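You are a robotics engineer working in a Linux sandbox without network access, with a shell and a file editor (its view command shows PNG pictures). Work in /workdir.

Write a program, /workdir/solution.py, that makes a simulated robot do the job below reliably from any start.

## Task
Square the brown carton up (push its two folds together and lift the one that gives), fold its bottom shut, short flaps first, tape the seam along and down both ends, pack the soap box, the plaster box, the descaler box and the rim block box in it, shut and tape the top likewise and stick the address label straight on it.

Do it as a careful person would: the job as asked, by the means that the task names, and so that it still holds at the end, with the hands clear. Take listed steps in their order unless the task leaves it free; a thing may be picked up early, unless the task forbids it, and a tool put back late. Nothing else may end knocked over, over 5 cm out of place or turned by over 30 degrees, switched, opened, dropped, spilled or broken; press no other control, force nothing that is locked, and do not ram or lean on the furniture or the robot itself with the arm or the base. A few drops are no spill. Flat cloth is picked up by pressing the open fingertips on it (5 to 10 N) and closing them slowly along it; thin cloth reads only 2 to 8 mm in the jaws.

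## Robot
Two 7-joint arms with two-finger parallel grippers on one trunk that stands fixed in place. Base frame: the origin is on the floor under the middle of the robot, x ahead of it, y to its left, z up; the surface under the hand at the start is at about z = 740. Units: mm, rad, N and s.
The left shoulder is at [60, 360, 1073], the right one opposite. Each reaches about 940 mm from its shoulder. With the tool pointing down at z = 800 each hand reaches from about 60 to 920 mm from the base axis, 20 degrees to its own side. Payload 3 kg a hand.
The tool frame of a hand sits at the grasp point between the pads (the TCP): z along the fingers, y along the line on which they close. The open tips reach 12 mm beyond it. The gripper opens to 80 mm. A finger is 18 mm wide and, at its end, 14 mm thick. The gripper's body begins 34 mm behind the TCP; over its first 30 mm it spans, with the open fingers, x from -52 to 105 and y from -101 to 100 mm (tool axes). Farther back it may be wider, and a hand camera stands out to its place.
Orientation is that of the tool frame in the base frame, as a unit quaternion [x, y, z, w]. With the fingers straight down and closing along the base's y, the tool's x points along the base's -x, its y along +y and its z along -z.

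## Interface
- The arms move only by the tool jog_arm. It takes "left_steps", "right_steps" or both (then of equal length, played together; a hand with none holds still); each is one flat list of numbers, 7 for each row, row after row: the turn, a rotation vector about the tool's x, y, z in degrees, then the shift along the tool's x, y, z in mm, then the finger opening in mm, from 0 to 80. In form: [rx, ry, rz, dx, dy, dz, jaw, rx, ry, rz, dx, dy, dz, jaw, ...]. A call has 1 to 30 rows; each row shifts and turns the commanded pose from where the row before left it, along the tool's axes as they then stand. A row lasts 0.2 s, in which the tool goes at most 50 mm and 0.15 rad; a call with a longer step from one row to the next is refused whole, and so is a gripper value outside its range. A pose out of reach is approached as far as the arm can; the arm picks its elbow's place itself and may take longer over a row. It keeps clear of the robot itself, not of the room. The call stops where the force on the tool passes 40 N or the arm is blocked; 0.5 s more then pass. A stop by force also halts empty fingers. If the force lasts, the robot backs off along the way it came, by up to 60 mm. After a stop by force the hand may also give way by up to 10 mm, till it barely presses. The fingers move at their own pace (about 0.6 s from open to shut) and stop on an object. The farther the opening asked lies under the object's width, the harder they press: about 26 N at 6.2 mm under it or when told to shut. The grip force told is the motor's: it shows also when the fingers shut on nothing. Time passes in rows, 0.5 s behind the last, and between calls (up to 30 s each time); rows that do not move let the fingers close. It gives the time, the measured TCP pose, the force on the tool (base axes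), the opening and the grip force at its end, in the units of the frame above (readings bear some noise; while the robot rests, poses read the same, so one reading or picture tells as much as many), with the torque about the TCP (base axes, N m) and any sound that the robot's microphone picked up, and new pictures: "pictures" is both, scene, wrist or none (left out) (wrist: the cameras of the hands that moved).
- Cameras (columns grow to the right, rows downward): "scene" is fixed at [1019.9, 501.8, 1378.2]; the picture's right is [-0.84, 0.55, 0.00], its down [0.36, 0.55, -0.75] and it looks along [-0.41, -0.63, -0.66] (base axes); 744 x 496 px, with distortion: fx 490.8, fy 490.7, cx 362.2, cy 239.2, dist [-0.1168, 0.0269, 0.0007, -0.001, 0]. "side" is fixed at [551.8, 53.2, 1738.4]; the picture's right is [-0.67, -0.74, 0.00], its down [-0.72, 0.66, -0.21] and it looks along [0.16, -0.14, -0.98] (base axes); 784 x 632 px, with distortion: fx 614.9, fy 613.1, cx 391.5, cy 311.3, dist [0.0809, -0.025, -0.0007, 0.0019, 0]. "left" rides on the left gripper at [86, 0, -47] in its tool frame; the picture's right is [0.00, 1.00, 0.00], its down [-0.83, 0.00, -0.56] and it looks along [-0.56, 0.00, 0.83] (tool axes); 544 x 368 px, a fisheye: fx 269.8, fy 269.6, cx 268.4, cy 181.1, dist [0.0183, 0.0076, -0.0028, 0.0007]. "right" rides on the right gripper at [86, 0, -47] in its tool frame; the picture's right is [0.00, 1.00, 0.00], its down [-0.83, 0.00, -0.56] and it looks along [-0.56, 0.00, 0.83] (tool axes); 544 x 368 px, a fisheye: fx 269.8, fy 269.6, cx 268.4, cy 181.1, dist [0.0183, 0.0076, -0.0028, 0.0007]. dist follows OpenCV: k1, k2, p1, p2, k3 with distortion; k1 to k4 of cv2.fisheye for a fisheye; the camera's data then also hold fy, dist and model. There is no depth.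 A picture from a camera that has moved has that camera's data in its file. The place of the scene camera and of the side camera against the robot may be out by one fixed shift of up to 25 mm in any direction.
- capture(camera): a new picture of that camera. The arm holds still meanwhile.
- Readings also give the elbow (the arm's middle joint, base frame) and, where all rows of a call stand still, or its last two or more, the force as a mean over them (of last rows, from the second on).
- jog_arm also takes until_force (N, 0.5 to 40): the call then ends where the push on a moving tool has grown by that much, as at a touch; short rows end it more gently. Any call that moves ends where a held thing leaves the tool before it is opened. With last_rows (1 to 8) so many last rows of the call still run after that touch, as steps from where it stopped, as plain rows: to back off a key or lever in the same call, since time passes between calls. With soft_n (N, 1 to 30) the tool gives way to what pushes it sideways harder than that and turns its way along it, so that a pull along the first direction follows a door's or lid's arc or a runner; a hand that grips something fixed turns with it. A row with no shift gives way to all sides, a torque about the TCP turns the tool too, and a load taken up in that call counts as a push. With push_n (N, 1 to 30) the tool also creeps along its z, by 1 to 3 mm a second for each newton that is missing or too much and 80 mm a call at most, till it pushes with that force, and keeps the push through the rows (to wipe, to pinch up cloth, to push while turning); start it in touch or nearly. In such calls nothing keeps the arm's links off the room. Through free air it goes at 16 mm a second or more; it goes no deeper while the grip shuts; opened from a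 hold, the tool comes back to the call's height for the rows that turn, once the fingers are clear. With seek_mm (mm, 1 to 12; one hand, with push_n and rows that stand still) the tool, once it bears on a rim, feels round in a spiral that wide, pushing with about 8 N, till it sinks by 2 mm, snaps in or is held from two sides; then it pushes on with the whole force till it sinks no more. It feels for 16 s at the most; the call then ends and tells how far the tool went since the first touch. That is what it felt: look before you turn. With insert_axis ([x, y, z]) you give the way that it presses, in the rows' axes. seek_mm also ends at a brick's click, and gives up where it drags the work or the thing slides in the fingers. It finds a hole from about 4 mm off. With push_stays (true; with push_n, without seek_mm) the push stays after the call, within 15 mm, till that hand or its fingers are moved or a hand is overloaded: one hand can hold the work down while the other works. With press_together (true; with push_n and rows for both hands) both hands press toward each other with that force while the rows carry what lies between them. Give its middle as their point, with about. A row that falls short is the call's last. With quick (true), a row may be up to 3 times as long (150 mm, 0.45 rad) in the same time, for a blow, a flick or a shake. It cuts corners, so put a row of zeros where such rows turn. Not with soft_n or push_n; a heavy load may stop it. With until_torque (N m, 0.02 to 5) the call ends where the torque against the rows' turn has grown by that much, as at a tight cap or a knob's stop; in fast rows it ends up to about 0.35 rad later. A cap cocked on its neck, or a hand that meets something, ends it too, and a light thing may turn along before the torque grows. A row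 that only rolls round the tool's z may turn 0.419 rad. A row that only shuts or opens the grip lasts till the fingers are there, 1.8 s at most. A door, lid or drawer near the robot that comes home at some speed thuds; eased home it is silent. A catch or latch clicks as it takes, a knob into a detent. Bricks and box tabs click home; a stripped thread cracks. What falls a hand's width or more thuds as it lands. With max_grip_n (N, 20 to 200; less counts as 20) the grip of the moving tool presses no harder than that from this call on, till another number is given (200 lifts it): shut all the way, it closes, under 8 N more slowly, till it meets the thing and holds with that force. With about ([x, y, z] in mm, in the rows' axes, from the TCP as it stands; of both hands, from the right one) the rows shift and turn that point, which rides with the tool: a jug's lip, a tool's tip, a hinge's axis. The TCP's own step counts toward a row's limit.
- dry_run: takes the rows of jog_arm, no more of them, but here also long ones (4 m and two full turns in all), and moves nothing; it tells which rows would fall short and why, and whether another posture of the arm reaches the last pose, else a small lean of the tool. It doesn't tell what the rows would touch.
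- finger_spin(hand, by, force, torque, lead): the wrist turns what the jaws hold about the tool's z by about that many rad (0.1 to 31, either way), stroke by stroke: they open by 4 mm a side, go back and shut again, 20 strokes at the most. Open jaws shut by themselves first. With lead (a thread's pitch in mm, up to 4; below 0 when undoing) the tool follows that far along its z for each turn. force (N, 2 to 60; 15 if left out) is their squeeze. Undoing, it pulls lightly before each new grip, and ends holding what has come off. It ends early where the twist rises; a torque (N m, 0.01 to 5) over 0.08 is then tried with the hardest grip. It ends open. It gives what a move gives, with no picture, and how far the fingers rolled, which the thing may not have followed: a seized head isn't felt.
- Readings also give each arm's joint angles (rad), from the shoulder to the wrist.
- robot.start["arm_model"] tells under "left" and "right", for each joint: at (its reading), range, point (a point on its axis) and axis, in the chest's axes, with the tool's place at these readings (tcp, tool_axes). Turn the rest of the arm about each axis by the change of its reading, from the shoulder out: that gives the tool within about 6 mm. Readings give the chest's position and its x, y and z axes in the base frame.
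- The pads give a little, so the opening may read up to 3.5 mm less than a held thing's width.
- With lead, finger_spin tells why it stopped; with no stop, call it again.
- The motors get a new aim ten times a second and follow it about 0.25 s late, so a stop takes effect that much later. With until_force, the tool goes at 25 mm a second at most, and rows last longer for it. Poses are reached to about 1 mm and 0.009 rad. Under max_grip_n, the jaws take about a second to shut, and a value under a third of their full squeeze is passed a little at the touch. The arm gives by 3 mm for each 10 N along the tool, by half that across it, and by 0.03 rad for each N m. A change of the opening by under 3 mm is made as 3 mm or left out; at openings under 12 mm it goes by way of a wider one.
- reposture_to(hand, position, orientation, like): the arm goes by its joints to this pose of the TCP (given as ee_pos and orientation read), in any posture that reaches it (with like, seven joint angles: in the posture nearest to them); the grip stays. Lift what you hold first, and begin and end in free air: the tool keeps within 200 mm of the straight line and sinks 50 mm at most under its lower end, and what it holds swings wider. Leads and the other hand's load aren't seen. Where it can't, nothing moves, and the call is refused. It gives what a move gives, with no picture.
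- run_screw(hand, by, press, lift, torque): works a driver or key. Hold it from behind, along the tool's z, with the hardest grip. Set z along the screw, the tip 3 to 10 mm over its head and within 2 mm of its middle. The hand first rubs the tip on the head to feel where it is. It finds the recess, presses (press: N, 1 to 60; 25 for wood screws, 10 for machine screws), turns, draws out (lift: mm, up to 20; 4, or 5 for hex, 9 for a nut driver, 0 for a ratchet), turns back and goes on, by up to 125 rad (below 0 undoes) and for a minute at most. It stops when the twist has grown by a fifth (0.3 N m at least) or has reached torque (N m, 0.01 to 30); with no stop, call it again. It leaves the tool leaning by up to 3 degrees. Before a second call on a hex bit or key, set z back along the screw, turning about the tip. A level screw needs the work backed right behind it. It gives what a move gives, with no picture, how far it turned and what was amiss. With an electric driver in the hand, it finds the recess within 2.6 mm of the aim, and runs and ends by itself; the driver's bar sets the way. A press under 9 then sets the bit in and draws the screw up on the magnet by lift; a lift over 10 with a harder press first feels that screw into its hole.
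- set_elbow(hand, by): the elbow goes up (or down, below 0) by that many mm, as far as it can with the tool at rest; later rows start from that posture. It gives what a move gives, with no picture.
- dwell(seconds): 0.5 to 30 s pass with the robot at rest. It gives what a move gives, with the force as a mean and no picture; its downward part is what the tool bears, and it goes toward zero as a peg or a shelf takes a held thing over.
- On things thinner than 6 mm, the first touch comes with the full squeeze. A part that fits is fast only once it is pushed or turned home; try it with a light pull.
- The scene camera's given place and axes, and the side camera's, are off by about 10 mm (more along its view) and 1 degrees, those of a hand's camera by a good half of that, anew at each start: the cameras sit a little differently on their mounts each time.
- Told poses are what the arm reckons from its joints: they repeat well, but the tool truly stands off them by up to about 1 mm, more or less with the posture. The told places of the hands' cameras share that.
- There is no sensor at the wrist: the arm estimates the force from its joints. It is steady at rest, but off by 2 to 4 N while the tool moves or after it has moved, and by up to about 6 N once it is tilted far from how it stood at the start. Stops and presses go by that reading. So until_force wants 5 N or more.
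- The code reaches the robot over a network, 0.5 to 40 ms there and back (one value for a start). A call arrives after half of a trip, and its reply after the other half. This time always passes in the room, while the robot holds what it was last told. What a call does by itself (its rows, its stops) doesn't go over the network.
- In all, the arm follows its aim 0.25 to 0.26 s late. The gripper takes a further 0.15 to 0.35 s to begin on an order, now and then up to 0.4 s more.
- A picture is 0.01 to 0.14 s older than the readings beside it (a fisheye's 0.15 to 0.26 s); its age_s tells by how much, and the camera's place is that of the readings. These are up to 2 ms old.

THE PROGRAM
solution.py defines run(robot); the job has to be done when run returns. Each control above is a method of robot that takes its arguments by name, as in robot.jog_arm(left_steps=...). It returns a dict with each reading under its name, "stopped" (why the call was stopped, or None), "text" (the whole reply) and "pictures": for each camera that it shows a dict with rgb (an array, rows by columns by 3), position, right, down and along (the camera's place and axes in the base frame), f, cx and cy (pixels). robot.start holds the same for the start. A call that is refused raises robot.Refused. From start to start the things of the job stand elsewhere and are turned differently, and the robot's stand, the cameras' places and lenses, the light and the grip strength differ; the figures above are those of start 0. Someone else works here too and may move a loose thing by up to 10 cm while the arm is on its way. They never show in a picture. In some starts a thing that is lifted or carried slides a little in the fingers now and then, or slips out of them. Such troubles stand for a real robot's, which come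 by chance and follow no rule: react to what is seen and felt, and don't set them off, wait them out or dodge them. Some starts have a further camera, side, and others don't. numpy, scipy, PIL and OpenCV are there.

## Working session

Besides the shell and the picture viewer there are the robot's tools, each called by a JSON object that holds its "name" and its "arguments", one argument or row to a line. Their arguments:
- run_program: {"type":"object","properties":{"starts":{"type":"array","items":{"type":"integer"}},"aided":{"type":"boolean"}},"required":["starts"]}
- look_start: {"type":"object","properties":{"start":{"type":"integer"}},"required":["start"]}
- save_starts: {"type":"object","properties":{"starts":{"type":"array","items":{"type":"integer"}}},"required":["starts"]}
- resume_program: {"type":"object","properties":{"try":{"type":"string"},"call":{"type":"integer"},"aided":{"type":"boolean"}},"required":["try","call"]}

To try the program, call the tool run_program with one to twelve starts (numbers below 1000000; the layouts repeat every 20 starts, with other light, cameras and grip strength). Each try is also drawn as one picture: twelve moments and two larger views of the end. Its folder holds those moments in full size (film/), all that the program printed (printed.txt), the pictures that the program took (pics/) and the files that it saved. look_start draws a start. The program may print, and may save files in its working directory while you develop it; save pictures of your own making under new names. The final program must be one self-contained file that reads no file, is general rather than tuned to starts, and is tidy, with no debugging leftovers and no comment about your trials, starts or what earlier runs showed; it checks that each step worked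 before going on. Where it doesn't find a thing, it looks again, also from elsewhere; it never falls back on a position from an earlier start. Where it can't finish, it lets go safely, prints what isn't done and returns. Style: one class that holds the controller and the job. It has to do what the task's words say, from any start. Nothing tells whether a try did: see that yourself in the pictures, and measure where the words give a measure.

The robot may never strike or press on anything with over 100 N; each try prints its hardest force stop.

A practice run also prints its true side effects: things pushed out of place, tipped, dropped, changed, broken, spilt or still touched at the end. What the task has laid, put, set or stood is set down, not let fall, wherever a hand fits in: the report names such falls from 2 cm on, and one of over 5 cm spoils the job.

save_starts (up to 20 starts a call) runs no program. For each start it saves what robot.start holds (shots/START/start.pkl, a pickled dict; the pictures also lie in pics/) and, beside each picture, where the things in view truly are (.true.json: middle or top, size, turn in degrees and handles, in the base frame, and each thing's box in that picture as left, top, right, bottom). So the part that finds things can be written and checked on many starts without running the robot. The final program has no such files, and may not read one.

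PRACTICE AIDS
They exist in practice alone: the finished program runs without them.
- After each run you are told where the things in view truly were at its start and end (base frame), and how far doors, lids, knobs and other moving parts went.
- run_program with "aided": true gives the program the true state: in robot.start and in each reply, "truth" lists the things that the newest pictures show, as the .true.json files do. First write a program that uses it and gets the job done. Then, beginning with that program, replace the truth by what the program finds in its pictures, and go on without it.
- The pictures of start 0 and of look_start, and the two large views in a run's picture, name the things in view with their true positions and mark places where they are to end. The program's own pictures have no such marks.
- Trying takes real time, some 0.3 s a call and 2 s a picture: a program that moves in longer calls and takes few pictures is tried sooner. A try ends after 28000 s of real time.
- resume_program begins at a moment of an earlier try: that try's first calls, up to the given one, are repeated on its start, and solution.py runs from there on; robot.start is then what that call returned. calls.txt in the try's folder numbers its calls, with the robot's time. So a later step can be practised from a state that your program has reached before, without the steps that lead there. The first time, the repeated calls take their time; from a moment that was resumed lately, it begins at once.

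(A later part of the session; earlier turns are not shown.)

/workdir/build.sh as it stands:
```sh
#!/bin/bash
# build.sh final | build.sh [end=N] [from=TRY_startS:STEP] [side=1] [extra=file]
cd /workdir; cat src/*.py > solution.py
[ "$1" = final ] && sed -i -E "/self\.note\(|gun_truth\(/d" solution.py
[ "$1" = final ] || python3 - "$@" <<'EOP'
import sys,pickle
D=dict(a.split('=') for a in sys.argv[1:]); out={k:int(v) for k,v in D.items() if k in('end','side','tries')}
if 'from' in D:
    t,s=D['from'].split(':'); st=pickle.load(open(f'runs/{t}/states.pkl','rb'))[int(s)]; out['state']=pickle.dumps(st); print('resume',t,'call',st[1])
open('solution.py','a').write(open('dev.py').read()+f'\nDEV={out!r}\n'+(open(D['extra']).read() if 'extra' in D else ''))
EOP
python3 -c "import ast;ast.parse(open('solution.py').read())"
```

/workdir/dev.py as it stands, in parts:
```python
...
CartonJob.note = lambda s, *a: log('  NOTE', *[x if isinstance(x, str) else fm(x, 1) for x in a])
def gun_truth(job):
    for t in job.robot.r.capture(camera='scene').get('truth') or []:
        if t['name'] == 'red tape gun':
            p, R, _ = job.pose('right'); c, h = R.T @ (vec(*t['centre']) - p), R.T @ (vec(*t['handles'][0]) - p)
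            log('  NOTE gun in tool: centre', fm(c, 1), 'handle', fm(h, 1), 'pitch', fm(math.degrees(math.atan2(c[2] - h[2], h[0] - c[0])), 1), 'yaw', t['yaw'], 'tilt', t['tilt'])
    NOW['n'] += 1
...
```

{"name": "run_program", "arguments": {
  "starts": [200,201,202,203,204,205,206,207,208,209]
}}

```text
start 200: the program ran to its end; ended at 984 s after 457 calls; force stops 1, the hardest at 70 N; side effects: none; picture: runs/095_start200/film.png
truly, at the start (base frame, mm): brown carton middle [680.0, -180.0, 742.0], turned -81.0 degrees; soap box middle [728.0, 57.0, 755.0], turned -89.0 degrees; brown carton inside top [636.0, -187.0, 828.0], turned -81.0 degrees; plaster box middle [777.0, 214.0, 753.0], turned -114.0 degrees; descaler box middle [619.0, 26.0, 757.0], turned -101.0 degrees; rim block box middle [644.0, 204.0, 756.0], turned -86.0 degrees; address label middle [892.0, 103.0, 815.0], turned -102.0 degrees; brown carton front bottom flap middle [588.0, -195.0, 742.0], turned to 0.0 degrees (shut 90.0, open 0.0); brown carton left bottom flap middle [586.0, -160.0, 749.0], turned to 0.0 degrees (shut 90.0, open 0.0); brown carton back bottom flap middle [614.0, -363.0, 752.0], turned to 0.0 degrees (shut 90.0, open 0.0); brown carton left wall middle [675.0, -146.0, 749.0], turned to 2.0 degrees (shut 90.0, open 0.0); brown carton back wall middle [707.0, -348.0, 752.0], turned to 178.0 degrees (shut 90.0, open 0.0); brown carton left top flap middle [763.0, -131.0, 749.0], turned to 0.0 degrees (shut 90.0, open 0.0); brown carton front top flap middle [773.0, -166.0, 742.0], turned to 0.0 degrees (shut 90.0, open 0.0); brown carton back top flap middle [800.0, -333.0, 752.0], turned to 0.0 degrees (shut 90.0, open 0.0);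 label feeder middle [917.0, 97.0, 777.0], turned -102.0 degrees
truly, at the end (base frame, mm): brown carton middle [703.0, -100.0, 792.0], turned -20.0 degrees; soap box middle [664.0, -206.0, 818.0], turned -110.0 degrees; brown carton inside top [673.0, -182.0, 748.0], turned -20.0 degrees; plaster box middle [663.0, -208.0, 790.0], turned -110.0 degrees; descaler box middle [663.0, -208.0, 760.0], turned -110.0 degrees; rim block box middle [742.0, -235.0, 763.0], turned -111.0 degrees; address label middle [692.0, -141.0, 845.0], turned -110.0 degrees; brown carton back top flap middle [661.0, -224.0, 843.0], turned to 90.2 degrees (shut 90.0, open 0.0); brown carton back wall middle [646.0, -265.0, 792.0], turned to 90.9 degrees (shut 90.0, open 0.0); brown carton front top flap middle [688.0, -141.0, 843.0], turned to 90.3 degrees (shut 90.0, open 0.0); brown carton left top flap middle [601.0, -156.0, 839.0], turned to 90.0 degrees (shut 90.0, open 0.0); brown carton right top flap middle [748.0, -210.0, 839.0], turned to 90.0 degrees (shut 90.0, open 0.0); brown carton left wall middle [560.0, -142.0, 792.0], turned to 89.1 degrees (shut 90.0, open 0.0); brown carton back bottom flap middle [661.0, -224.0, 742.0], turned to 90.0 degrees (shut 90.0, open 0.0); brown carton right wall middle [789.0, -224.0, 792.0], turned to 89.1 degrees (shut 90.0, open 0.0); red tape gun middle [776.0, -581.0, 769.0], turned 10.0 degrees
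truly, parts that move: brown carton front bottom flap turns from 90 (shut) to 0 (open) degrees: 0 at the start, -0.2 to 90.3 on the way, 90 at the end; brown carton left bottom flap turns from 90 (shut) to 0 (open) degrees: 0 at the start, 0 to 125.9 on the way, 89.7 at the end; brown carton back bottom flap turns from 90 (shut) to 0 (open) degrees: 0 at the start, -0.8 to 90.3 on the way, 90 at the end; brown carton left wall turns from 90 (shut) to 0 (open) degrees: 2 at the start, 2 to 126.4 on the way, 89.1 at the end; brown carton back wall turns from 90 (shut) to 0 (open) degrees: 178 at the start, 53.6 to 178 on the way, 90.9 at the end; brown carton left top flap turns from 90 (shut) to 0 (open) degrees: 0 at the start, 0 to 136.5 on the way, 90 at the end; brown carton front top flap turns from 90 (shut) to 0 (open) degrees: 0 at the start, -1.5 to 90.3 on the way, 90.3 at the end; brown carton back top flap turns from 90 (shut) to 0 (open) degrees: 0 at the start, -1.3 to 90.3 on the way, 90.2 at the end
Trouble: stopped in row 4 (left hand): the held thing left the tool; the commanded pose is now the measured one
The job is done.

start 201: the program ran to its end; ended at 1031 s after 486 calls; force stops 0; side effects: none; picture: runs/095_start201/film.png
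truly, at the start (base frame, mm): brown carton middle [718.0, -209.0, 742.0], turned -72.0 degrees; soap box middle [816.0, 4.0, 755.0], turned -110.0 degrees; brown carton inside top [675.0, -223.0, 828.0], turned -72.0 degrees; plaster box middle [777.0, 166.0, 753.0], turned -106.0 degrees; descaler box middle [682.0, 33.0, 757.0], turned -87.0 degrees; rim block box middle [655.0, 186.0, 756.0], turned -81.0 degrees; address label middle [916.0, 106.0, 815.0], turned -103.0 degrees; brown carton back bottom flap middle [679.0, -400.0, 752.0], turned to 0.0 degrees (shut 90.0, open 0.0); brown carton front bottom flap middle [628.0, -238.0, 742.0], turned to 0.0 degrees (shut 90.0, open 0.0); brown carton left bottom flap middle [621.0, -203.0, 749.0], turned to 0.0 degrees (shut 90.0, open 0.0); brown carton right bottom flap middle [693.0, -432.0, 745.0], turned to -0.0 degrees (shut 90.0, open 0.0); brown carton back wall middle [769.0, -371.0, 752.0], turned to 178.0 degrees (shut 90.0, open 0.0); brown carton left wall middle [707.0, -176.0, 749.0], turned to 2.0 degrees (shut 90.0, open 0.0); brown carton right wall middle [779.0, -405.0, 745.0], turned to 2.0 degrees (shut 90.0, open 0.0); brown carton back top flap middle [858.0, -343.0, 752.0], turned to 0.0 degrees (shut 90.0, open 0.0); brown carton front top flap middle [807.0, -181.0, 742.0], turned to 0.0 degrees (shut 90.0, open 0.0)
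truly, at the end (base frame, mm): brown carton middle [713.0, -105.0, 792.0], turned -19.0 degrees; soap box middle [677.0, -212.0, 818.0], turned -109.0 degrees; brown carton inside top [684.0, -186.0, 748.0], turned -19.0 degrees; plaster box middle [677.0, -210.0, 790.0], turned -110.0 degrees; descaler box middle [677.0, -210.0, 760.0], turned -110.0 degrees; rim block box middle [759.0, -244.0, 763.0], turned -111.0 degrees; address label middle [698.0, -144.0, 845.0], turned -109.0 degrees; brown carton back top flap middle [671.0, -228.0, 843.0], turned to 90.2 degrees (shut 90.0, open 0.0); brown carton back wall middle [657.0, -269.0, 792.0], turned to 90.7 degrees (shut 90.0, open 0.0); brown carton left top flap middle [611.0, -160.0, 839.0], turned to 90.0 degrees (shut 90.0, open 0.0); brown carton front top flap middle [698.0, -145.0, 843.0], turned to 90.2 degrees (shut 90.0, open 0.0); brown carton right top flap middle [759.0, -213.0, 839.0], turned to 90.0 degrees (shut 90.0, open 0.0); brown carton left wall middle [570.0, -146.0, 792.0], turned to 89.3 degrees (shut 90.0, open 0.0); brown carton back bottom flap middle [671.0, -228.0, 742.0], turned to 90.0 degrees (shut 90.0, open 0.0); brown carton right wall middle [800.0, -227.0, 792.0], turned to 89.3 degrees (shut 90.0, open 0.0); red tape gun middle [779.0, -586.0, 769.0], turned 9.0 degrees
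truly, parts that move: brown carton back bottom flap turns from 90 (shut) to 0 (open) degrees: 0 at the start, -2.1 to 90.3 on the way, 90 at the end; brown carton front bottom flap turns from 90 (shut) to 0 (open) degrees: 0 at the start, -1.2 to 90.3 on the way, 90 at the end; brown carton left bottom flap turns from 90 (shut) to 0 (open) degrees: 0 at the start, 0 to 123.3 on the way, 89.7 at the end; brown carton right bottom flap turns from 90 (shut) to 0 (open) degrees: -0 at the start, -0.1 to 137.8 on the way, 89.7 at the end; brown carton back wall turns from 90 (shut) to 0 (open) degrees: 178 at the start, 53.7 to 178 on the way, 90.7 at the end; brown carton left wall turns from 90 (shut) to 0 (open) degrees: 2 at the start, 2 to 126.3 on the way, 89.3 at the end; brown carton right wall turns from 90 (shut) to 0 (open) degrees: 2 at the start, 2 to 126.3 on the way, 89.3 at the end; brown carton back top flap turns from 90 (shut) to 0 (open) degrees: 0 at the start, -1.8 to 90.3 on the way, 90.2 at the end
Trouble: the fingers meet something on their way down
Trouble: a pose was out of reach
The job is done.

start 202: the program ran to its end; ended at 926 s after 426 calls; force stops 0; side effects: none; picture: runs/095_start202/film.png
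truly, at the start (base frame, mm): brown carton middle [685.0, -168.0, 742.0], turned -74.0 degrees; soap box middle [763.0, 38.0, 755.0], turned -92.0 degrees; brown carton inside top [642.0, -181.0, 828.0], turned -74.0 degrees; plaster box middle [769.0, 169.0, 753.0], turned -94.0 degrees; descaler box middle [665.0, 27.0, 757.0], turned -92.0 degrees; rim block box middle [687.0, 199.0, 756.0], turned -78.0 degrees; address label middle [855.0, 139.0, 815.0], turned -94.0 degrees; brown carton left bottom flap middle [588.0, -160.0, 749.0], turned to 0.0 degrees (shut 90.0, open 0.0); brown carton front bottom flap middle [594.0, -194.0, 742.0], turned to 0.0 degrees (shut 90.0, open 0.0); brown carton left wall middle [675.0, -135.0, 749.0], turned to 2.0 degrees (shut 90.0, open 0.0); brown carton back bottom flap middle [642.0, -358.0, 752.0], turned to 0.0 degrees (shut 90.0, open 0.0); brown carton right bottom flap middle [655.0, -390.0, 745.0], turned to -0.0 degrees (shut 90.0, open 0.0); brown carton back wall middle [732.0, -332.0, 752.0], turned to 178.0 degrees (shut 90.0, open 0.0); brown carton left top flap middle [761.0, -110.0, 749.0], turned to 0.0 degrees (shut 90.0, open 0.0); brown carton front top flap middle [775.0, -142.0, 742.0], turned to 0.0 degrees (shut 90.0, open 0.0); brown carton right wall middle [742.0, -366.0, 745.0], turned to 2.0 degrees (shut 90.0, open 0.0)
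truly, at the end (base frame, mm): brown carton middle [708.0, -98.0, 792.0], turned -20.0 degrees; soap box middle [669.0, -203.0, 818.0], turned -110.0 degrees; brown carton inside top [678.0, -179.0, 748.0], turned -20.0 degrees; plaster box middle [670.0, -204.0, 790.0], turned -111.0 degrees; descaler box middle [667.0, -205.0, 760.0], turned -111.0 degrees; rim block box middle [753.0, -235.0, 763.0], turned -111.0 degrees; address label middle [692.0, -137.0, 845.0], turned -110.0 degrees; brown carton back top flap middle [665.0, -221.0, 843.0], turned to 90.2 degrees (shut 90.0, open 0.0); brown carton back wall middle [650.0, -262.0, 792.0], turned to 90.6 degrees (shut 90.0, open 0.0); brown carton left top flap middle [605.0, -152.0, 839.0], turned to 90.0 degrees (shut 90.0, open 0.0); brown carton front top flap middle [693.0, -138.0, 843.0], turned to 90.2 degrees (shut 90.0, open 0.0); brown carton right top flap middle [753.0, -207.0, 839.0], turned to 90.0 degrees (shut 90.0, open 0.0); brown carton left wall middle [565.0, -138.0, 792.0], turned to 89.4 degrees (shut 90.0, open 0.0); brown carton back bottom flap middle [665.0, -221.0, 742.0], turned to 90.0 degrees (shut 90.0, open 0.0); brown carton right wall middle [794.0, -221.0, 792.0], turned to 89.4 degrees (shut 90.0, open 0.0); red tape gun middle [792.0, -582.0, 769.0], turned 9.0 degrees
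truly, parts that move: brown carton left bottom flap turns from 90 (shut) to 0 (open) degrees: 0 at the start, 0 to 122.5 on the way, 89.7 at the end; brown carton front bottom flap turns from 90 (shut) to 0 (open) degrees: 0 at the start, -0.3 to 90.3 on the way, 90 at the end; brown carton left wall turns from 90 (shut) to 0 (open) degrees: 2 at the start, 2 to 127.1 on the way, 89.4 at the end; brown carton back bottom flap turns from 90 (shut) to 0 (open) degrees: 0 at the start, -1.7 to 90.3 on the way, 90 at the end; brown carton right bottom flap turns from 90 (shut) to 0 (open) degrees: -0 at the start, -0.1 to 140.2 on the way, 89.7 at the end; brown carton back wall turns from 90 (shut) to 0 (open) degrees: 178 at the start, 52.9 to 178 on the way, 90.6 at the end; brown carton left top flap turns from 90 (shut) to 0 (open) degrees: 0 at the start, 0 to 136.7 on the way, 90 at the end; brown carton front top flap turns from 90 (shut) to 0 (open) degrees: 0 at the start, -1.8 to 90.3 on the way, 90.2 at the end
The job is done.

start 203: the program ran to its end; ended at 715 s after 334 calls; force stops 0; side effects: none; picture: runs/095_start203/film.png
truly, at the start (base frame, mm): brown carton middle [738.0, -201.0, 742.0], turned -91.0 degrees; soap box middle [785.0, 3.0, 755.0], turned -68.0 degrees; brown carton inside top [693.0, -201.0, 828.0], turned -91.0 degrees; plaster box middle [767.0, 138.0, 753.0], turned -103.0 degrees; descaler box middle [666.0, 27.0, 757.0], turned -90.0 degrees; rim block box middle [640.0, 200.0, 756.0], turned -115.0 degrees; address label middle [895.0, 99.0, 815.0], turned -88.0 degrees; brown carton front bottom flap middle [644.0, -200.0, 742.0], turned to 0.0 degrees (shut 90.0, open 0.0); brown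 carton back bottom flap middle [641.0, -370.0, 752.0], turned to 0.0 degrees (shut 90.0, open 0.0); brown carton left bottom flap middle [648.0, -165.0, 749.0], turned to 0.0 degrees (shut 90.0, open 0.0); label feeder middle [921.0, 100.0, 777.0], turned -88.0 degrees; brown carton right bottom flap middle [644.0, -405.0, 745.0], turned to -0.0 degrees (shut 90.0, open 0.0); brown carton back wall middle [734.0, -371.0, 752.0], turned to 178.0 degrees (shut 90.0, open 0.0); brown carton left wall middle [738.0, -166.0, 749.0], turned to 2.0 degrees (shut 90.0, open 0.0); brown carton right wall middle [734.0, -407.0, 745.0], turned to 2.0 degrees (shut 90.0, open 0.0); brown carton left top flap middle [828.0, -168.0, 749.0], turned to 0.0 degrees (shut 90.0, open 0.0)
truly, at the end (base frame, mm): brown carton middle [683.0, -45.0, 792.0], turned -20.0 degrees; soap box middle [785.0, 3.0, 755.0], turned -68.0 degrees; brown carton inside top [653.0, -127.0, 748.0], turned -20.0 degrees; plaster box middle [649.0, -154.0, 791.0], turned -109.0 degrees; descaler box middle [648.0, -155.0, 761.0], turned -109.0 degrees; rim block box middle [728.0, -183.0, 763.0], turned -110.0 degrees; address label middle [895.0, 99.0, 815.0], turned -88.0 degrees; brown carton front top flap middle [682.0, -46.0, 886.0], turned to 1.4 degrees (shut 90.0, open 0.0); brown carton left top flap middle [542.0, -87.0, 882.0], turned to 0.0 degrees (shut 90.0, open 0.0); brown carton back top flap middle [630.0, -210.0, 886.0], turned to 0.6 degrees (shut 90.0, open 0.0); brown carton left wall middle [542.0, -87.0, 792.0], turned to 87.7 degrees (shut 90.0, open 0.0); brown carton back wall middle [630.0, -211.0, 792.0], turned to 92.3 degrees (shut 90.0, open 0.0); brown carton right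 top flap middle [770.0, -169.0, 882.0], turned to 1.2 degrees (shut 90.0, open 0.0); brown carton left bottom flap middle [583.0, -100.0, 746.0], turned to 89.9 degrees (shut 90.0, open 0.0); brown carton front bottom flap middle [668.0, -86.0, 742.0], turned to 90.1 degrees (shut 90.0, open 0.0); red tape gun middle [792.0, -589.0, 769.0], turned 10.0 degrees
truly, parts that move: brown carton front bottom flap turns from 90 (shut) to 0 (open) degrees: 0 at the start, 0 to 90.3 on the way, 90.1 at the end; brown carton back bottom flap turns from 90 (shut) to 0 (open) degrees: 0 at the start, -0.6 to 90.3 on the way, 90.1 at the end; brown carton left bottom flap turns from 90 (shut) to 0 (open) degrees: 0 at the start, 0 to 127.2 on the way, 89.9 at the end; brown carton right bottom flap turns from 90 (shut) to 0 (open) degrees: -0 at the start, -0 to 136.3 on the way, 89.9 at the end; brown carton back wall turns from 90 (shut) to 0 (open) degrees: 178 at the start, 53.1 to 178 on the way, 92.3 at the end; brown carton left wall turns from 90 (shut) to 0 (open) degrees: 2 at the start, 2 to 126.9 on the way, 87.7 at the end; brown carton right wall turns from 90 (shut) to 0 (open) degrees: 2 at the start, 2 to 126.9 on the way, 87.7 at the end; brown carton left top flap turns from 90 (shut) to 0 (open) degrees: 0 at the start, 0 to 0 on the way, 0 at the end
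Trouble: the fingers meet something on their way down
Trouble: the fingers meet something on their way down
Trouble: the fingers meet something on their way down
Trouble: the fingers meet something on their way down
Trouble: the fingers meet something on their way down
Trouble: the fingers meet something on their way down
Not done: pack the soap box, slide the carton out, fold the short top flaps, fold the long top flaps, tape the top, peel the label, stick the label on, put the tape gun back

start 204: the program ran to its end; ended at 902 s after 417 calls; force stops 0; side effects: none; picture: runs/095_start204/film.png
truly, at the start (base frame, mm): brown carton middle [705.0, -167.0, 742.0], turned -78.0 degrees; soap box middle [725.0, 38.0, 755.0], turned -60.0 degrees; brown carton inside top [661.0, -176.0, 828.0], turned -78.0 degrees; plaster box middle [792.0, 183.0, 753.0], turned -109.0 degrees; descaler box middle [621.0, 26.0, 757.0], turned -116.0 degrees; rim block box middle [675.0, 163.0, 756.0], turned -75.0 degrees; address label middle [895.0, 44.0, 815.0], turned -108.0 degrees; brown carton back bottom flap middle [649.0, -353.0, 752.0], turned to 0.0 degrees (shut 90.0, open 0.0); brown carton front bottom flap middle [613.0, -186.0, 742.0], turned to 0.0 degrees (shut 90.0, open 0.0); brown carton left bottom flap middle [609.0, -151.0, 749.0], turned to 0.0 degrees (shut 90.0, open 0.0); brown carton right bottom flap middle [660.0, -386.0, 745.0], turned to -0.0 degrees (shut 90.0, open 0.0); brown carton back wall middle [741.0, -333.0, 752.0], turned to 178.0 degrees (shut 90.0, open 0.0); brown carton left wall middle [697.0, -132.0, 749.0], turned to 2.0 degrees (shut 90.0, open 0.0); brown carton right wall middle [748.0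, -367.0, 745.0], turned to 2.0 degrees (shut 90.0, open 0.0); brown carton back top flap middle [832.0, -313.0, 752.0], turned to 0.0 degrees (shut 90.0, open 0.0); brown carton front top flap middle [796.0, -147.0, 742.0], turned to 0.0 degrees (shut 90.0, open 0.0)
truly, at the end (base frame, mm): brown carton middle [699.0, -98.0, 792.0], turned -19.0 degrees; soap box middle [666.0, -204.0, 818.0], turned -109.0 degrees; brown carton inside top [670.0, -180.0, 748.0], turned -19.0 degrees; plaster box middle [666.0, -206.0, 790.0], turned -109.0 degrees; descaler box middle [664.0, -207.0, 760.0], turned -109.0 degrees; rim block box middle [742.0, -235.0, 763.0], turned -110.0 degrees; address label middle [685.0, -138.0, 845.0], turned -110.0 degrees; brown carton back top flap middle [662.0, -223.0, 843.0], turned to 90.2 degrees (shut 90.0, open 0.0); brown carton back wall middle [648.0, -264.0, 792.0], turned to 92.3 degrees (shut 90.0, open 0.0); brown carton front top flap middle [685.0, -139.0, 843.0], turned to 90.2 degrees (shut 90.0, open 0.0); brown carton left top flap middle [600.0, -153.0, 839.0], turned to 90.0 degrees (shut 90.0, open 0.0); brown carton right top flap middle [747.0, -208.0, 839.0], turned to 90.0 degrees (shut 90.0, open 0.0); brown carton left wall middle [558.0, -141.0, 792.0], turned to 87.7 degrees (shut 90.0, open 0.0); brown carton back bottom flap middle [662.0, -223.0, 742.0], turned to 90.0 degrees (shut 90.0, open 0.0); brown carton right wall middle [788.0, -221.0, 792.0], turned to 87.7 degrees (shut 90.0, open 0.0); red tape gun middle [779.0, -587.0, 769.0], turned 10.0 degrees
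truly, parts that move: brown carton back bottom flap turns from 90 (shut) to 0 (open) degrees: 0 at the start, -1 to 90.3 on the way, 90 at the end; brown carton front bottom flap turns from 90 (shut) to 0 (open) degrees: 0 at the start, -0.5 to 90.3 on the way, 90 at the end; brown carton left bottom flap turns from 90 (shut) to 0 (open) degrees: 0 at the start, 0 to 124.2 on the way, 89.7 at the end; brown carton right bottom flap turns from 90 (shut) to 0 (open) degrees: -0 at the start, -0 to 140.6 on the way, 89.7 at the end; brown carton back wall turns from 90 (shut) to 0 (open) degrees: 178 at the start, 53.2 to 178 on the way, 92.3 at the end; brown carton left wall turns from 90 (shut) to 0 (open) degrees: 2 at the start, 2 to 126.8 on the way, 87.7 at the end; brown carton right wall turns from 90 (shut) to 0 (open) degrees: 2 at the start, 2 to 126.8 on the way, 87.7 at the end; brown carton back top flap turns from 90 (shut) to 0 (open) degrees: 0 at the start, -1.5 to 90.3 on the way, 90.2 at the end
The job is done.

start 205: the program ran to its end; ended at 924 s after 429 calls; force stops 0; side effects: none; picture: runs/095_start205/film.png
truly, at the start (base frame, mm): brown carton middle [751.0, -165.0, 742.0], turned -107.0 degrees; soap box middle [765.0, 46.0, 755.0], turned -81.0 degrees; brown carton inside top [708.0, -152.0, 828.0], turned -107.0 degrees; plaster box middle [757.0, 210.0, 753.0], turned -95.0 degrees; descaler box middle [644.0, 52.0, 757.0], turned -124.0 degrees; rim block box middle [666.0, 182.0, 756.0], turned -79.0 degrees; address label middle [883.0, 73.0, 815.0], turned -61.0 degrees; brown carton back bottom flap middle [612.0, -300.0, 752.0], turned to 0.0 degrees (shut 90.0, open 0.0); brown carton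 right bottom flap middle [605.0, -334.0, 745.0], turned to -0.0 degrees (shut 90.0, open 0.0); brown carton back wall middle [702.0, -327.0, 752.0], turned to 178.0 degrees (shut 90.0, open 0.0); brown carton front bottom flap middle [661.0, -137.0, 742.0], turned to 0.0 degrees (shut 90.0, open 0.0); brown carton right wall middle [691.0, -361.0, 745.0], turned to 2.0 degrees (shut 90.0, open 0.0); brown carton left bottom flap middle [675.0, -105.0, 749.0], turned to 0.0 degrees (shut 90.0, open 0.0); brown carton left wall middle [761.0, -131.0, 749.0], turned to 2.0 degrees (shut 90.0, open 0.0); brown carton back top flap middle [791.0, -354.0, 752.0], turned to 0.0 degrees (shut 90.0, open 0.0); brown carton right top flap middle [777.0, -387.0, 745.0], turned to -0.0 degrees (shut 90.0, open 0.0)
truly, at the end (base frame, mm): brown carton middle [702.0, -99.0, 792.0], turned -21.0 degrees; soap box middle [664.0, -204.0, 818.0], turned -111.0 degrees; brown carton inside top [670.0, -180.0, 748.0], turned -21.0 degrees; plaster box middle [663.0, -205.0, 790.0], turned -111.0 degrees; descaler box middle [660.0, -203.0, 760.0], turned -111.0 degrees; rim block box middle [745.0, -236.0, 763.0], turned -111.0 degrees; address label middle [689.0, -138.0, 845.0], turned -111.0 degrees; brown carton back top flap middle [660.0, -223.0, 843.0], turned to 90.2 degrees (shut 90.0, open 0.0); brown carton back wall middle [644.0, -263.0, 792.0], turned to 92.3 degrees (shut 90.0, open 0.0); brown carton left top flap middle [600.0, -151.0, 839.0], turned to 90.0 degrees (shut 90.0, open 0.0); brown carton front top flap middle [686.0, -139.0, 843.0], turned to 90.3 degrees (shut 90.0, open 0.0); brown carton right top flap middle [746.0, -211.0, 839.0], turned to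 90.0 degrees (shut 90.0, open 0.0); brown carton left wall middle [559.0, -137.0, 792.0], turned to 87.7 degrees (shut 90.0, open 0.0); brown carton back bottom flap middle [660.0, -223.0, 742.0], turned to 90.0 degrees (shut 90.0, open 0.0); brown carton right wall middle [786.0, -225.0, 792.0], turned to 87.7 degrees (shut 90.0, open 0.0); red tape gun middle [785.0, -585.0, 769.0], turned 8.0 degrees
truly, parts that move: brown carton back bottom flap turns from 90 (shut) to 0 (open) degrees: 0 at the start, 0 to 90.3 on the way, 90 at the end; brown carton right bottom flap turns from 90 (shut) to 0 (open) degrees: -0 at the start, -0 to 142.1 on the way, 89.7 at the end; brown carton back wall turns from 90 (shut) to 0 (open) degrees: 178 at the start, 53.5 to 178 on the way, 92.3 at the end; brown carton front bottom flap turns from 90 (shut) to 0 (open) degrees: 0 at the start, -0.1 to 90.3 on the way, 90 at the end; brown carton right wall turns from 90 (shut) to 0 (open) degrees: 2 at the start, 2 to 126.5 on the way, 87.7 at the end; brown carton left bottom flap turns from 90 (shut) to 0 (open) degrees: 0 at the start, 0 to 120.8 on the way, 89.7 at the end; brown carton left wall turns from 90 (shut) to 0 (open) degrees: 2 at the start, 2 to 126.5 on the way, 87.7 at the end; brown carton back top flap turns from 90 (shut) to 0 (open) degrees: 0 at the start, -1.4 to 90.3 on the way, 90.2 at the end
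The job is done.

start 206: the program ran to its end; ended at 980 s after 451 calls; force stops 2, the hardest at 52 N; side effects: none; picture: runs/095_start206/film.png
truly, at the start (base frame, mm): brown carton middle [759.0, -212.0, 742.0], turned -95.0 degrees; soap box middle [704.0, 48.0, 755.0], turned -94.0 degrees; brown carton inside top [715.0, -208.0, 828.0], turned -95.0 degrees; plaster box middle [789.0, 116.0, 753.0], turned -88.0 degrees; descaler box middle [613.0, 24.0, 757.0], turned -91.0 degrees; rim block box middle [670.0, 204.0, 756.0], turned -65.0 degrees; address label middle [897.0, 140.0, 815.0], turned -66.0 degrees; brown carton back bottom flap middle [650.0, -372.0, 752.0], turned to 0.0 degrees (shut 90.0, open 0.0); brown carton right bottom flap middle [650.0, -408.0, 745.0], turned to -0.0 degrees (shut 90.0, open 0.0); brown carton front bottom flap middle [666.0, -203.0, 742.0], turned to 0.0 degrees (shut 90.0, open 0.0); brown carton left bottom flap middle [673.0, -169.0, 749.0], turned to 0.0 degrees (shut 90.0, open 0.0); brown carton back wall middle [743.0, -381.0, 752.0], turned to 178.0 degrees (shut 90.0, open 0.0); brown carton right wall middle [740.0, -416.0, 745.0], turned to 2.0 degrees (shut 90.0, open 0.0); brown carton left wall middle [762.0, -177.0, 749.0], turned to 2.0 degrees (shut 90.0, open 0.0); brown carton back top flap middle [836.0, -390.0, 752.0], turned to 0.0 degrees (shut 90.0, open 0.0); label feeder middle [921.0, 150.0, 777.0], turned -66.0 degrees
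truly, at the end (base frame, mm): brown carton middle [710.0, -98.0, 792.0], turned -19.0 degrees; soap box middle [674.0, -205.0, 818.0], turned -109.0 degrees; brown carton inside top [681.0, -180.0, 748.0], turned -19.0 degrees; plaster box middle [673.0, -206.0, 790.0], turned -109.0 degrees; descaler box middle [672.0, -208.0, 760.0], turned -109.0 degrees; rim block box middle [753.0, -236.0, 763.0], turned -110.0 degrees; address label middle [696.0, -137.0, 845.0], turned -109.0 degrees; brown carton back top flap middle [672.0, -223.0, 843.0], turned to 90.2 degrees (shut 90.0, open 0.0); brown carton back wall middle [658.0, -264.0, 792.0], turned to 92.0 degrees (shut 90.0, open 0.0); brown carton left top flap middle [610.0, -154.0, 839.0], turned to 90.0 degrees (shut 90.0, open 0.0); brown carton front top flap middle [695.0, -139.0, 843.0], turned to 90.2 degrees (shut 90.0, open 0.0); brown carton right top flap middle [758.0, -208.0, 839.0], turned to 90.0 degrees (shut 90.0, open 0.0); brown carton left wall middle [569.0, -141.0, 792.0], turned to 88.0 degrees (shut 90.0, open 0.0); brown carton back bottom flap middle [672.0, -223.0, 742.0], turned to 90.0 degrees (shut 90.0, open 0.0); brown carton right wall middle [799.0, -221.0, 792.0], turned to 88.0 degrees (shut 90.0, open 0.0); red tape gun middle [791.0, -585.0, 769.0], turned 11.0 degrees
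truly, parts that move: brown carton back bottom flap turns from 90 (shut) to 0 (open) degrees: 0 at the start, -1.7 to 90.3 on the way, 90 at the end; brown carton right bottom flap turns from 90 (shut) to 0 (open) degrees: -0 at the start, -0 to 139.5 on the way, 89.7 at the end; brown carton front bottom flap turns from 90 (shut) to 0 (open) degrees: 0 at the start, -0.2 to 90.3 on the way, 90 at the end; brown carton left bottom flap turns from 90 (shut) to 0 (open) degrees: 0 at the start, 0 to 125.1 on the way, 89.7 at the end; brown carton back wall turns from 90 (shut) to 0 (open) degrees: 178 at the start, 53.6 to 178 on the way, 92 at the end; brown carton right wall turns from 90 (shut) to 0 (open) degrees: 2 at the start, 2 to 126.4 on the way, 88 at the end; brown carton left wall turns from 90 (shut) to 0 (open) degrees: 2 at the start, 2 to 126.4 on the way, 88 at the end; brown carton back top flap turns from 90 (shut) to 0 (open) degrees: 0 at the start, -1.4 to 90.3 on the way, 90.2 at the end
Trouble: stopped in row 20 (left hand): the force on the tool passed its limit at 48 N (the readings are from after the stop); the commanded pose is now the measured one
Trouble: stopped in row 20 (left hand): the force on the tool passed its limit at 52 N (the readings are from after the stop); the commanded pose is now the measured one
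The job is done.

start 207: the program ran to its end; ended at 914 s after 424 calls; force stops 0; side effects: none; picture: runs/095_start207/film.png
truly, at the start (base frame, mm): soap box middle [791.0, 51.0, 755.0], turned -98.0 degrees; brown carton inside top [694.0, -196.0, 828.0], turned -106.0 degrees; plaster box middle [790.0, 188.0, 753.0], turned -75.0 degrees; descaler box middle [669.0, 31.0, 757.0], turned -85.0 degrees; rim block box middle [675.0, 164.0, 756.0], turned -102.0 degrees; address label middle [912.0, 109.0, 815.0], turned -54.0 degrees; brown carton back bottom flap middle [599.0, -345.0, 752.0], turned to 0.0 degrees (shut 90.0, open 0.0); brown carton right bottom flap middle [593.0, -380.0, 745.0], turned to -0.0 degrees (shut 90.0, open 0.0); brown carton back wall middle [690.0, -372.0, 752.0], turned to 178.0 degrees (shut 90.0, open 0.0); brown carton right wall middle [680.0, -405.0, 745.0], turned to 2.0 degrees (shut 90.0, open 0.0); brown carton front bottom flap middle [647.0, -182.0, 742.0], turned to 0.0 degrees (shut 90.0, open 0.0); brown carton left bottom flap middle [661.0, -150.0, 749.0], turned to 0.0 degrees (shut 90.0, open 0.0); brown carton back top flap middle [780.0, -398.0, 752.0], turned to 0.0 degrees (shut 90.0, open 0.0); brown carton left wall middle [747.0, -175.0, 749.0], turned to 2.0 degrees (shut 90.0, open 0.0); brown carton right top flap middle [766.0, -430.0, 745.0], turned to -0.0 degrees (shut 90.0, open 0.0); brown carton front top flap middle [827.0, -235.0, 742.0], turned to 0.0 degrees (shut 90.0, open 0.0)
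truly, at the end (base frame, mm): brown carton middle [703.0, -97.0, 792.0], turned -20.0 degrees; soap box middle [667.0, -204.0, 818.0], turned -110.0 degrees; brown carton inside top [672.0, -178.0, 748.0], turned -20.0 degrees; plaster box middle [667.0, -205.0, 790.0], turned -110.0 degrees; descaler box middle [665.0, -206.0, 760.0], turned -110.0 degrees; rim block box middle [750.0, -238.0, 763.0], turned -111.0 degrees; address label middle [689.0, -137.0, 845.0], turned -110.0 degrees; brown carton back top flap middle [663.0, -221.0, 843.0], turned to 90.2 degrees (shut 90.0, open 0.0); brown carton back wall middle [648.0, -262.0, 792.0], turned to 92.2 degrees (shut 90.0, open 0.0); brown carton left top flap middle [602.0, -150.0, 839.0], turned to 90.0 degrees (shut 90.0, open 0.0); brown carton front top flap middle [688.0, -137.0, 843.0], turned to 90.2 degrees (shut 90.0, open 0.0); brown carton right top flap middle [749.0, -208.0, 839.0], turned to 90.0 degrees (shut 90.0, open 0.0); brown carton left wall middle [561.0, -137.0, 792.0], turned to 87.8 degrees (shut 90.0, open 0.0); brown carton back bottom flap middle [663.0, -221.0, 742.0], turned to 90.0 degrees (shut 90.0, open 0.0); brown carton right wall middle [790.0, -222.0, 792.0], turned to 87.8 degrees (shut 90.0, open 0.0); red tape gun middle [797.0, -576.0, 769.0], turned 12.0 degrees
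truly, parts that move: brown carton back bottom flap turns from 90 (shut) to 0 (open) degrees: 0 at the start, -0.9 to 90.3 on the way, 90 at the end; brown carton right bottom flap turns from 90 (shut) to 0 (open) degrees: -0 at the start, -0 to 141.2 on the way, 89.7 at the end; brown carton back wall turns from 90 (shut) to 0 (open) degrees: 178 at the start, 53.5 to 178 on the way, 92.2 at the end; brown carton right wall turns from 90 (shut) to 0 (open) degrees: 2 at the start, 2 to 126.5 on the way, 87.8 at the end; brown carton front bottom flap turns from 90 (shut) to 0 (open) degrees: 0 at the start, -0.2 to 90.3 on the way, 90 at the end; brown carton left bottom flap turns from 90 (shut) to 0 (open) degrees: 0 at the start, 0 to 122.9 on the way, 89.7 at the end; brown carton back top flap turns from 90 (shut) to 0 (open) degrees: 0 at the start, -1.4 to 90.3 on the way, 90.2 at the end; brown carton left wall turns from 90 (shut) to 0 (open) degrees: 2 at the start, 2 to 126.5 on the way, 87.8 at the end
The job is done.

start 208: the program ran to its end; ended at 952 s after 437 calls; force stops 0; side effects: none; picture: runs/095_start208/film.png
truly, at the start (base frame, mm): brown carton middle [760.0, -165.0, 742.0], turned -90.0 degrees; soap box middle [770.0, 40.0, 755.0], turned -87.0 degrees; brown carton inside top [715.0, -165.0, 828.0], turned -90.0 degrees; plaster box middle [770.0, 165.0, 753.0], turned -94.0 degrees; descaler box middle [675.0, 40.0, 757.0], turned -92.0 degrees; rim block box middle [675.0, 165.0, 756.0], turned -85.0 degrees; address label middle [895.0, 70.0, 815.0], turned -90.0 degrees; brown carton back bottom flap middle [666.0, -335.0, 752.0], turned to 0.0 degrees (shut 90.0, open 0.0); brown carton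 front bottom flap middle [666.0, -165.0, 742.0], turned to 0.0 degrees (shut 90.0, open 0.0); brown carton right bottom flap middle [670.0, -370.0, 745.0], turned to -0.0 degrees (shut 90.0, open 0.0); brown carton left bottom flap middle [670.0, -130.0, 749.0], turned to 0.0 degrees (shut 90.0, open 0.0); label feeder middle [921.0, 70.0, 777.0], turned -90.0 degrees; brown carton back wall middle [760.0, -335.0, 752.0], turned to 178.0 degrees (shut 90.0, open 0.0); brown carton right wall middle [760.0, -370.0, 745.0], turned to 2.0 degrees (shut 90.0, open 0.0); brown carton left wall middle [760.0, -130.0, 749.0], turned to 2.0 degrees (shut 90.0, open 0.0); brown carton left top flap middle [850.0, -130.0, 749.0], turned to 0.0 degrees (shut 90.0, open 0.0)
truly, at the end (base frame, mm): brown carton middle [701.0, -100.0, 792.0], turned -19.0 degrees; soap box middle [671.0, -206.0, 818.0], turned -108.0 degrees; brown carton inside top [673.0, -182.0, 748.0], turned -19.0 degrees; plaster box middle [668.0, -211.0, 790.0], turned -108.0 degrees; descaler box middle [667.0, -210.0, 760.0], turned -108.0 degrees; rim block box middle [743.0, -238.0, 763.0], turned -110.0 degrees; address label middle [688.0, -140.0, 845.0], turned -109.0 degrees; brown carton back top flap middle [665.0, -225.0, 843.0], turned to 90.2 degrees (shut 90.0, open 0.0); brown carton back wall middle [651.0, -266.0, 792.0], turned to 92.2 degrees (shut 90.0, open 0.0); brown carton front top flap middle [687.0, -141.0, 843.0], turned to 90.2 degrees (shut 90.0, open 0.0); brown carton left top flap middle [602.0, -156.0, 839.0], turned to 90.0 degrees (shut 90.0, open 0.0); brown carton right top flap middle [750.0, -210.0, 839.0], turned to 90.0 degrees (shut 90.0, open 0.0); brown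 carton left wall middle [561.0, -143.0, 792.0], turned to 87.8 degrees (shut 90.0, open 0.0); brown carton back bottom flap middle [665.0, -225.0, 742.0], turned to 90.0 degrees (shut 90.0, open 0.0); brown carton right wall middle [791.0, -223.0, 792.0], turned to 87.8 degrees (shut 90.0, open 0.0); red tape gun middle [790.0, -588.0, 769.0], turned 12.0 degrees
truly, parts that move: brown carton back bottom flap turns from 90 (shut) to 0 (open) degrees: 0 at the start, -1.6 to 90.3 on the way, 90 at the end; brown carton front bottom flap turns from 90 (shut) to 0 (open) degrees: 0 at the start, -1 to 90.3 on the way, 90 at the end; brown carton right bottom flap turns from 90 (shut) to 0 (open) degrees: -0 at the start, -0 to 136 on the way, 89.7 at the end; brown carton left bottom flap turns from 90 (shut) to 0 (open) degrees: 0 at the start, 0 to 125.7 on the way, 89.7 at the end; brown carton back wall turns from 90 (shut) to 0 (open) degrees: 178 at the start, 53.4 to 178 on the way, 92.2 at the end; brown carton right wall turns from 90 (shut) to 0 (open) degrees: 2 at the start, 2 to 126.6 on the way, 87.8 at the end; brown carton left wall turns from 90 (shut) to 0 (open) degrees: 2 at the start, 2 to 126.6 on the way, 87.8 at the end; brown carton left top flap turns from 90 (shut) to 0 (open) degrees: 0 at the start, 0 to 135 on the way, 90 at the end
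The job is done.

start 209: the program ran to its end; ended at 937 s after 438 calls; force stops 0; side effects: none; picture: runs/095_start209/film.png
truly, at the start (base frame, mm): brown carton middle [760.0, -165.0, 742.0], turned -90.0 degrees; soap box middle [770.0, 40.0, 755.0], turned -87.0 degrees; brown carton inside top [715.0, -165.0, 828.0], turned -90.0 degrees; plaster box middle [770.0, 165.0, 753.0], turned -94.0 degrees; descaler box middle [675.0, 40.0, 757.0], turned -92.0 degrees; rim block box middle [675.0, 165.0, 756.0], turned -85.0 degrees; address label middle [895.0, 70.0, 815.0], turned -90.0 degrees; brown carton back bottom flap middle [666.0, -335.0, 752.0], turned to 0.0 degrees (shut 90.0, open 0.0); brown carton right bottom flap middle [670.0, -370.0, 745.0], turned to -0.0 degrees (shut 90.0, open 0.0); brown carton front bottom flap middle [666.0, -165.0, 742.0], turned to 0.0 degrees (shut 90.0, open 0.0); brown carton left bottom flap middle [670.0, -130.0, 749.0], turned to 0.0 degrees (shut 90.0, open 0.0); brown carton back wall middle [760.0, -335.0, 752.0], turned to 178.0 degrees (shut 90.0, open 0.0); brown carton right wall middle [760.0, -370.0, 745.0], turned to 2.0 degrees (shut 90.0, open 0.0); brown carton left wall middle [760.0, -130.0, 749.0], turned to 2.0 degrees (shut 90.0, open 0.0); brown carton back top flap middle [854.0, -335.0, 752.0], turned to 0.0 degrees (shut 90.0, open 0.0); brown carton right top flap middle [850.0, -370.0, 745.0], turned to -0.0 degrees (shut 90.0, open 0.0)
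truly, at the end (base frame, mm): brown carton middle [703.0, -99.0, 792.0], turned -19.0 degrees; soap box middle [667.0, -205.0, 818.0], turned -109.0 degrees; brown carton inside top [675.0, -181.0, 748.0], turned -19.0 degrees; plaster box middle [666.0, -207.0, 790.0], turned -110.0 degrees; descaler box middle [664.0, -207.0, 760.0], turned -110.0 degrees; rim block box middle [748.0, -238.0, 763.0], turned -111.0 degrees; address label middle [707.0, -140.0, 845.0], turned -104.0 degrees; brown carton back top flap middle [662.0, -223.0, 843.0], turned to 90.2 degrees (shut 90.0, open 0.0); brown carton back wall middle [647.0, -264.0, 792.0], turned to 90.6 degrees (shut 90.0, open 0.0); brown carton front top flap middle [689.0, -140.0, 843.0], turned to 90.3 degrees (shut 90.0, open 0.0); brown carton left top flap middle [601.0, -155.0, 839.0], turned to 90.0 degrees (shut 90.0, open 0.0); brown carton right top flap middle [750.0, -208.0, 839.0], turned to 90.0 degrees (shut 90.0, open 0.0); brown carton left wall middle [560.0, -142.0, 792.0], turned to 89.4 degrees (shut 90.0, open 0.0); brown carton back bottom flap middle [662.0, -223.0, 742.0], turned to 90.0 degrees (shut 90.0, open 0.0); brown carton right wall middle [790.0, -222.0, 792.0], turned to 89.4 degrees (shut 90.0, open 0.0); brown carton left bottom flap middle [601.0, -155.0, 745.0], turned to 89.7 degrees (shut 90.0, open 0.0)
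truly, parts that move: brown carton back bottom flap turns from 90 (shut) to 0 (open) degrees: 0 at the start, -1.1 to 90.3 on the way, 90 at the end; brown carton right bottom flap turns from 90 (shut) to 0 (open) degrees: -0 at the start, -0 to 142.1 on the way, 89.7 at the end; brown carton front bottom flap turns from 90 (shut) to 0 (open) degrees: 0 at the start, -0.4 to 90.3 on the way, 90 at the end; brown carton left bottom flap turns from 90 (shut) to 0 (open) degrees: 0 at the start, 0 to 123.6 on the way, 89.7 at the end; brown carton back wall turns from 90 (shut) to 0 (open) degrees: 178 at the start, 53.7 to 178 on the way, 90.6 at the end; brown carton right wall turns from 90 (shut) to 0 (open) degrees: 2 at the start, 2 to 126.3 on the way, 89.4 at the end; brown carton left wall turns from 90 (shut) to 0 (open) degrees: 2 at the start, 2 to 126.3 on the way, 89.4 at the end; brown carton back top flap turns from 90 (shut) to 0 (open) degrees: 0 at the start, -2.1 to 90.3 on the way, 90.2 at the end
Trouble: the label is not flat and straight
Not done: stick the label on, put the tape gun back
```

```bash
cd /workdir; sed -i 's/^def gun_truth(job):$/def gun_truth(job):\n    if not DEV.get("side"): return/' dev.py && ./build.sh && cat runs/095_start206/printed.txt | head; sed -n '1,3p' runs/095_start206/calls.txt; ls runs/095_start206 runs/095_start206/pics | head -20
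```

```text
Trouble: stopped in row 20 (left hand): the force on the tool passed its limit at 48 N (the readings are from after the stop); the commanded pose is now the measured one
Trouble: stopped in row 20 (left hand): the force on the tool passed its limit at 52 N (the readings are from after the stop); the commanded pose is now the measured one
The job is done.
1 1.4 s jog_arm
2 2.3 s jog_arm
3 3.0 s jog_arm
runs/095_start206:
calls.txt
film
film.png
pics
printed.txt
solution.py

runs/095_start206/pics:
000_left.json
000_left.png
000_right.json
000_right.png
000_scene.json
000_scene.png
000_side.json
000_side.png
003_left.json
003_left.png
003_right.json
```

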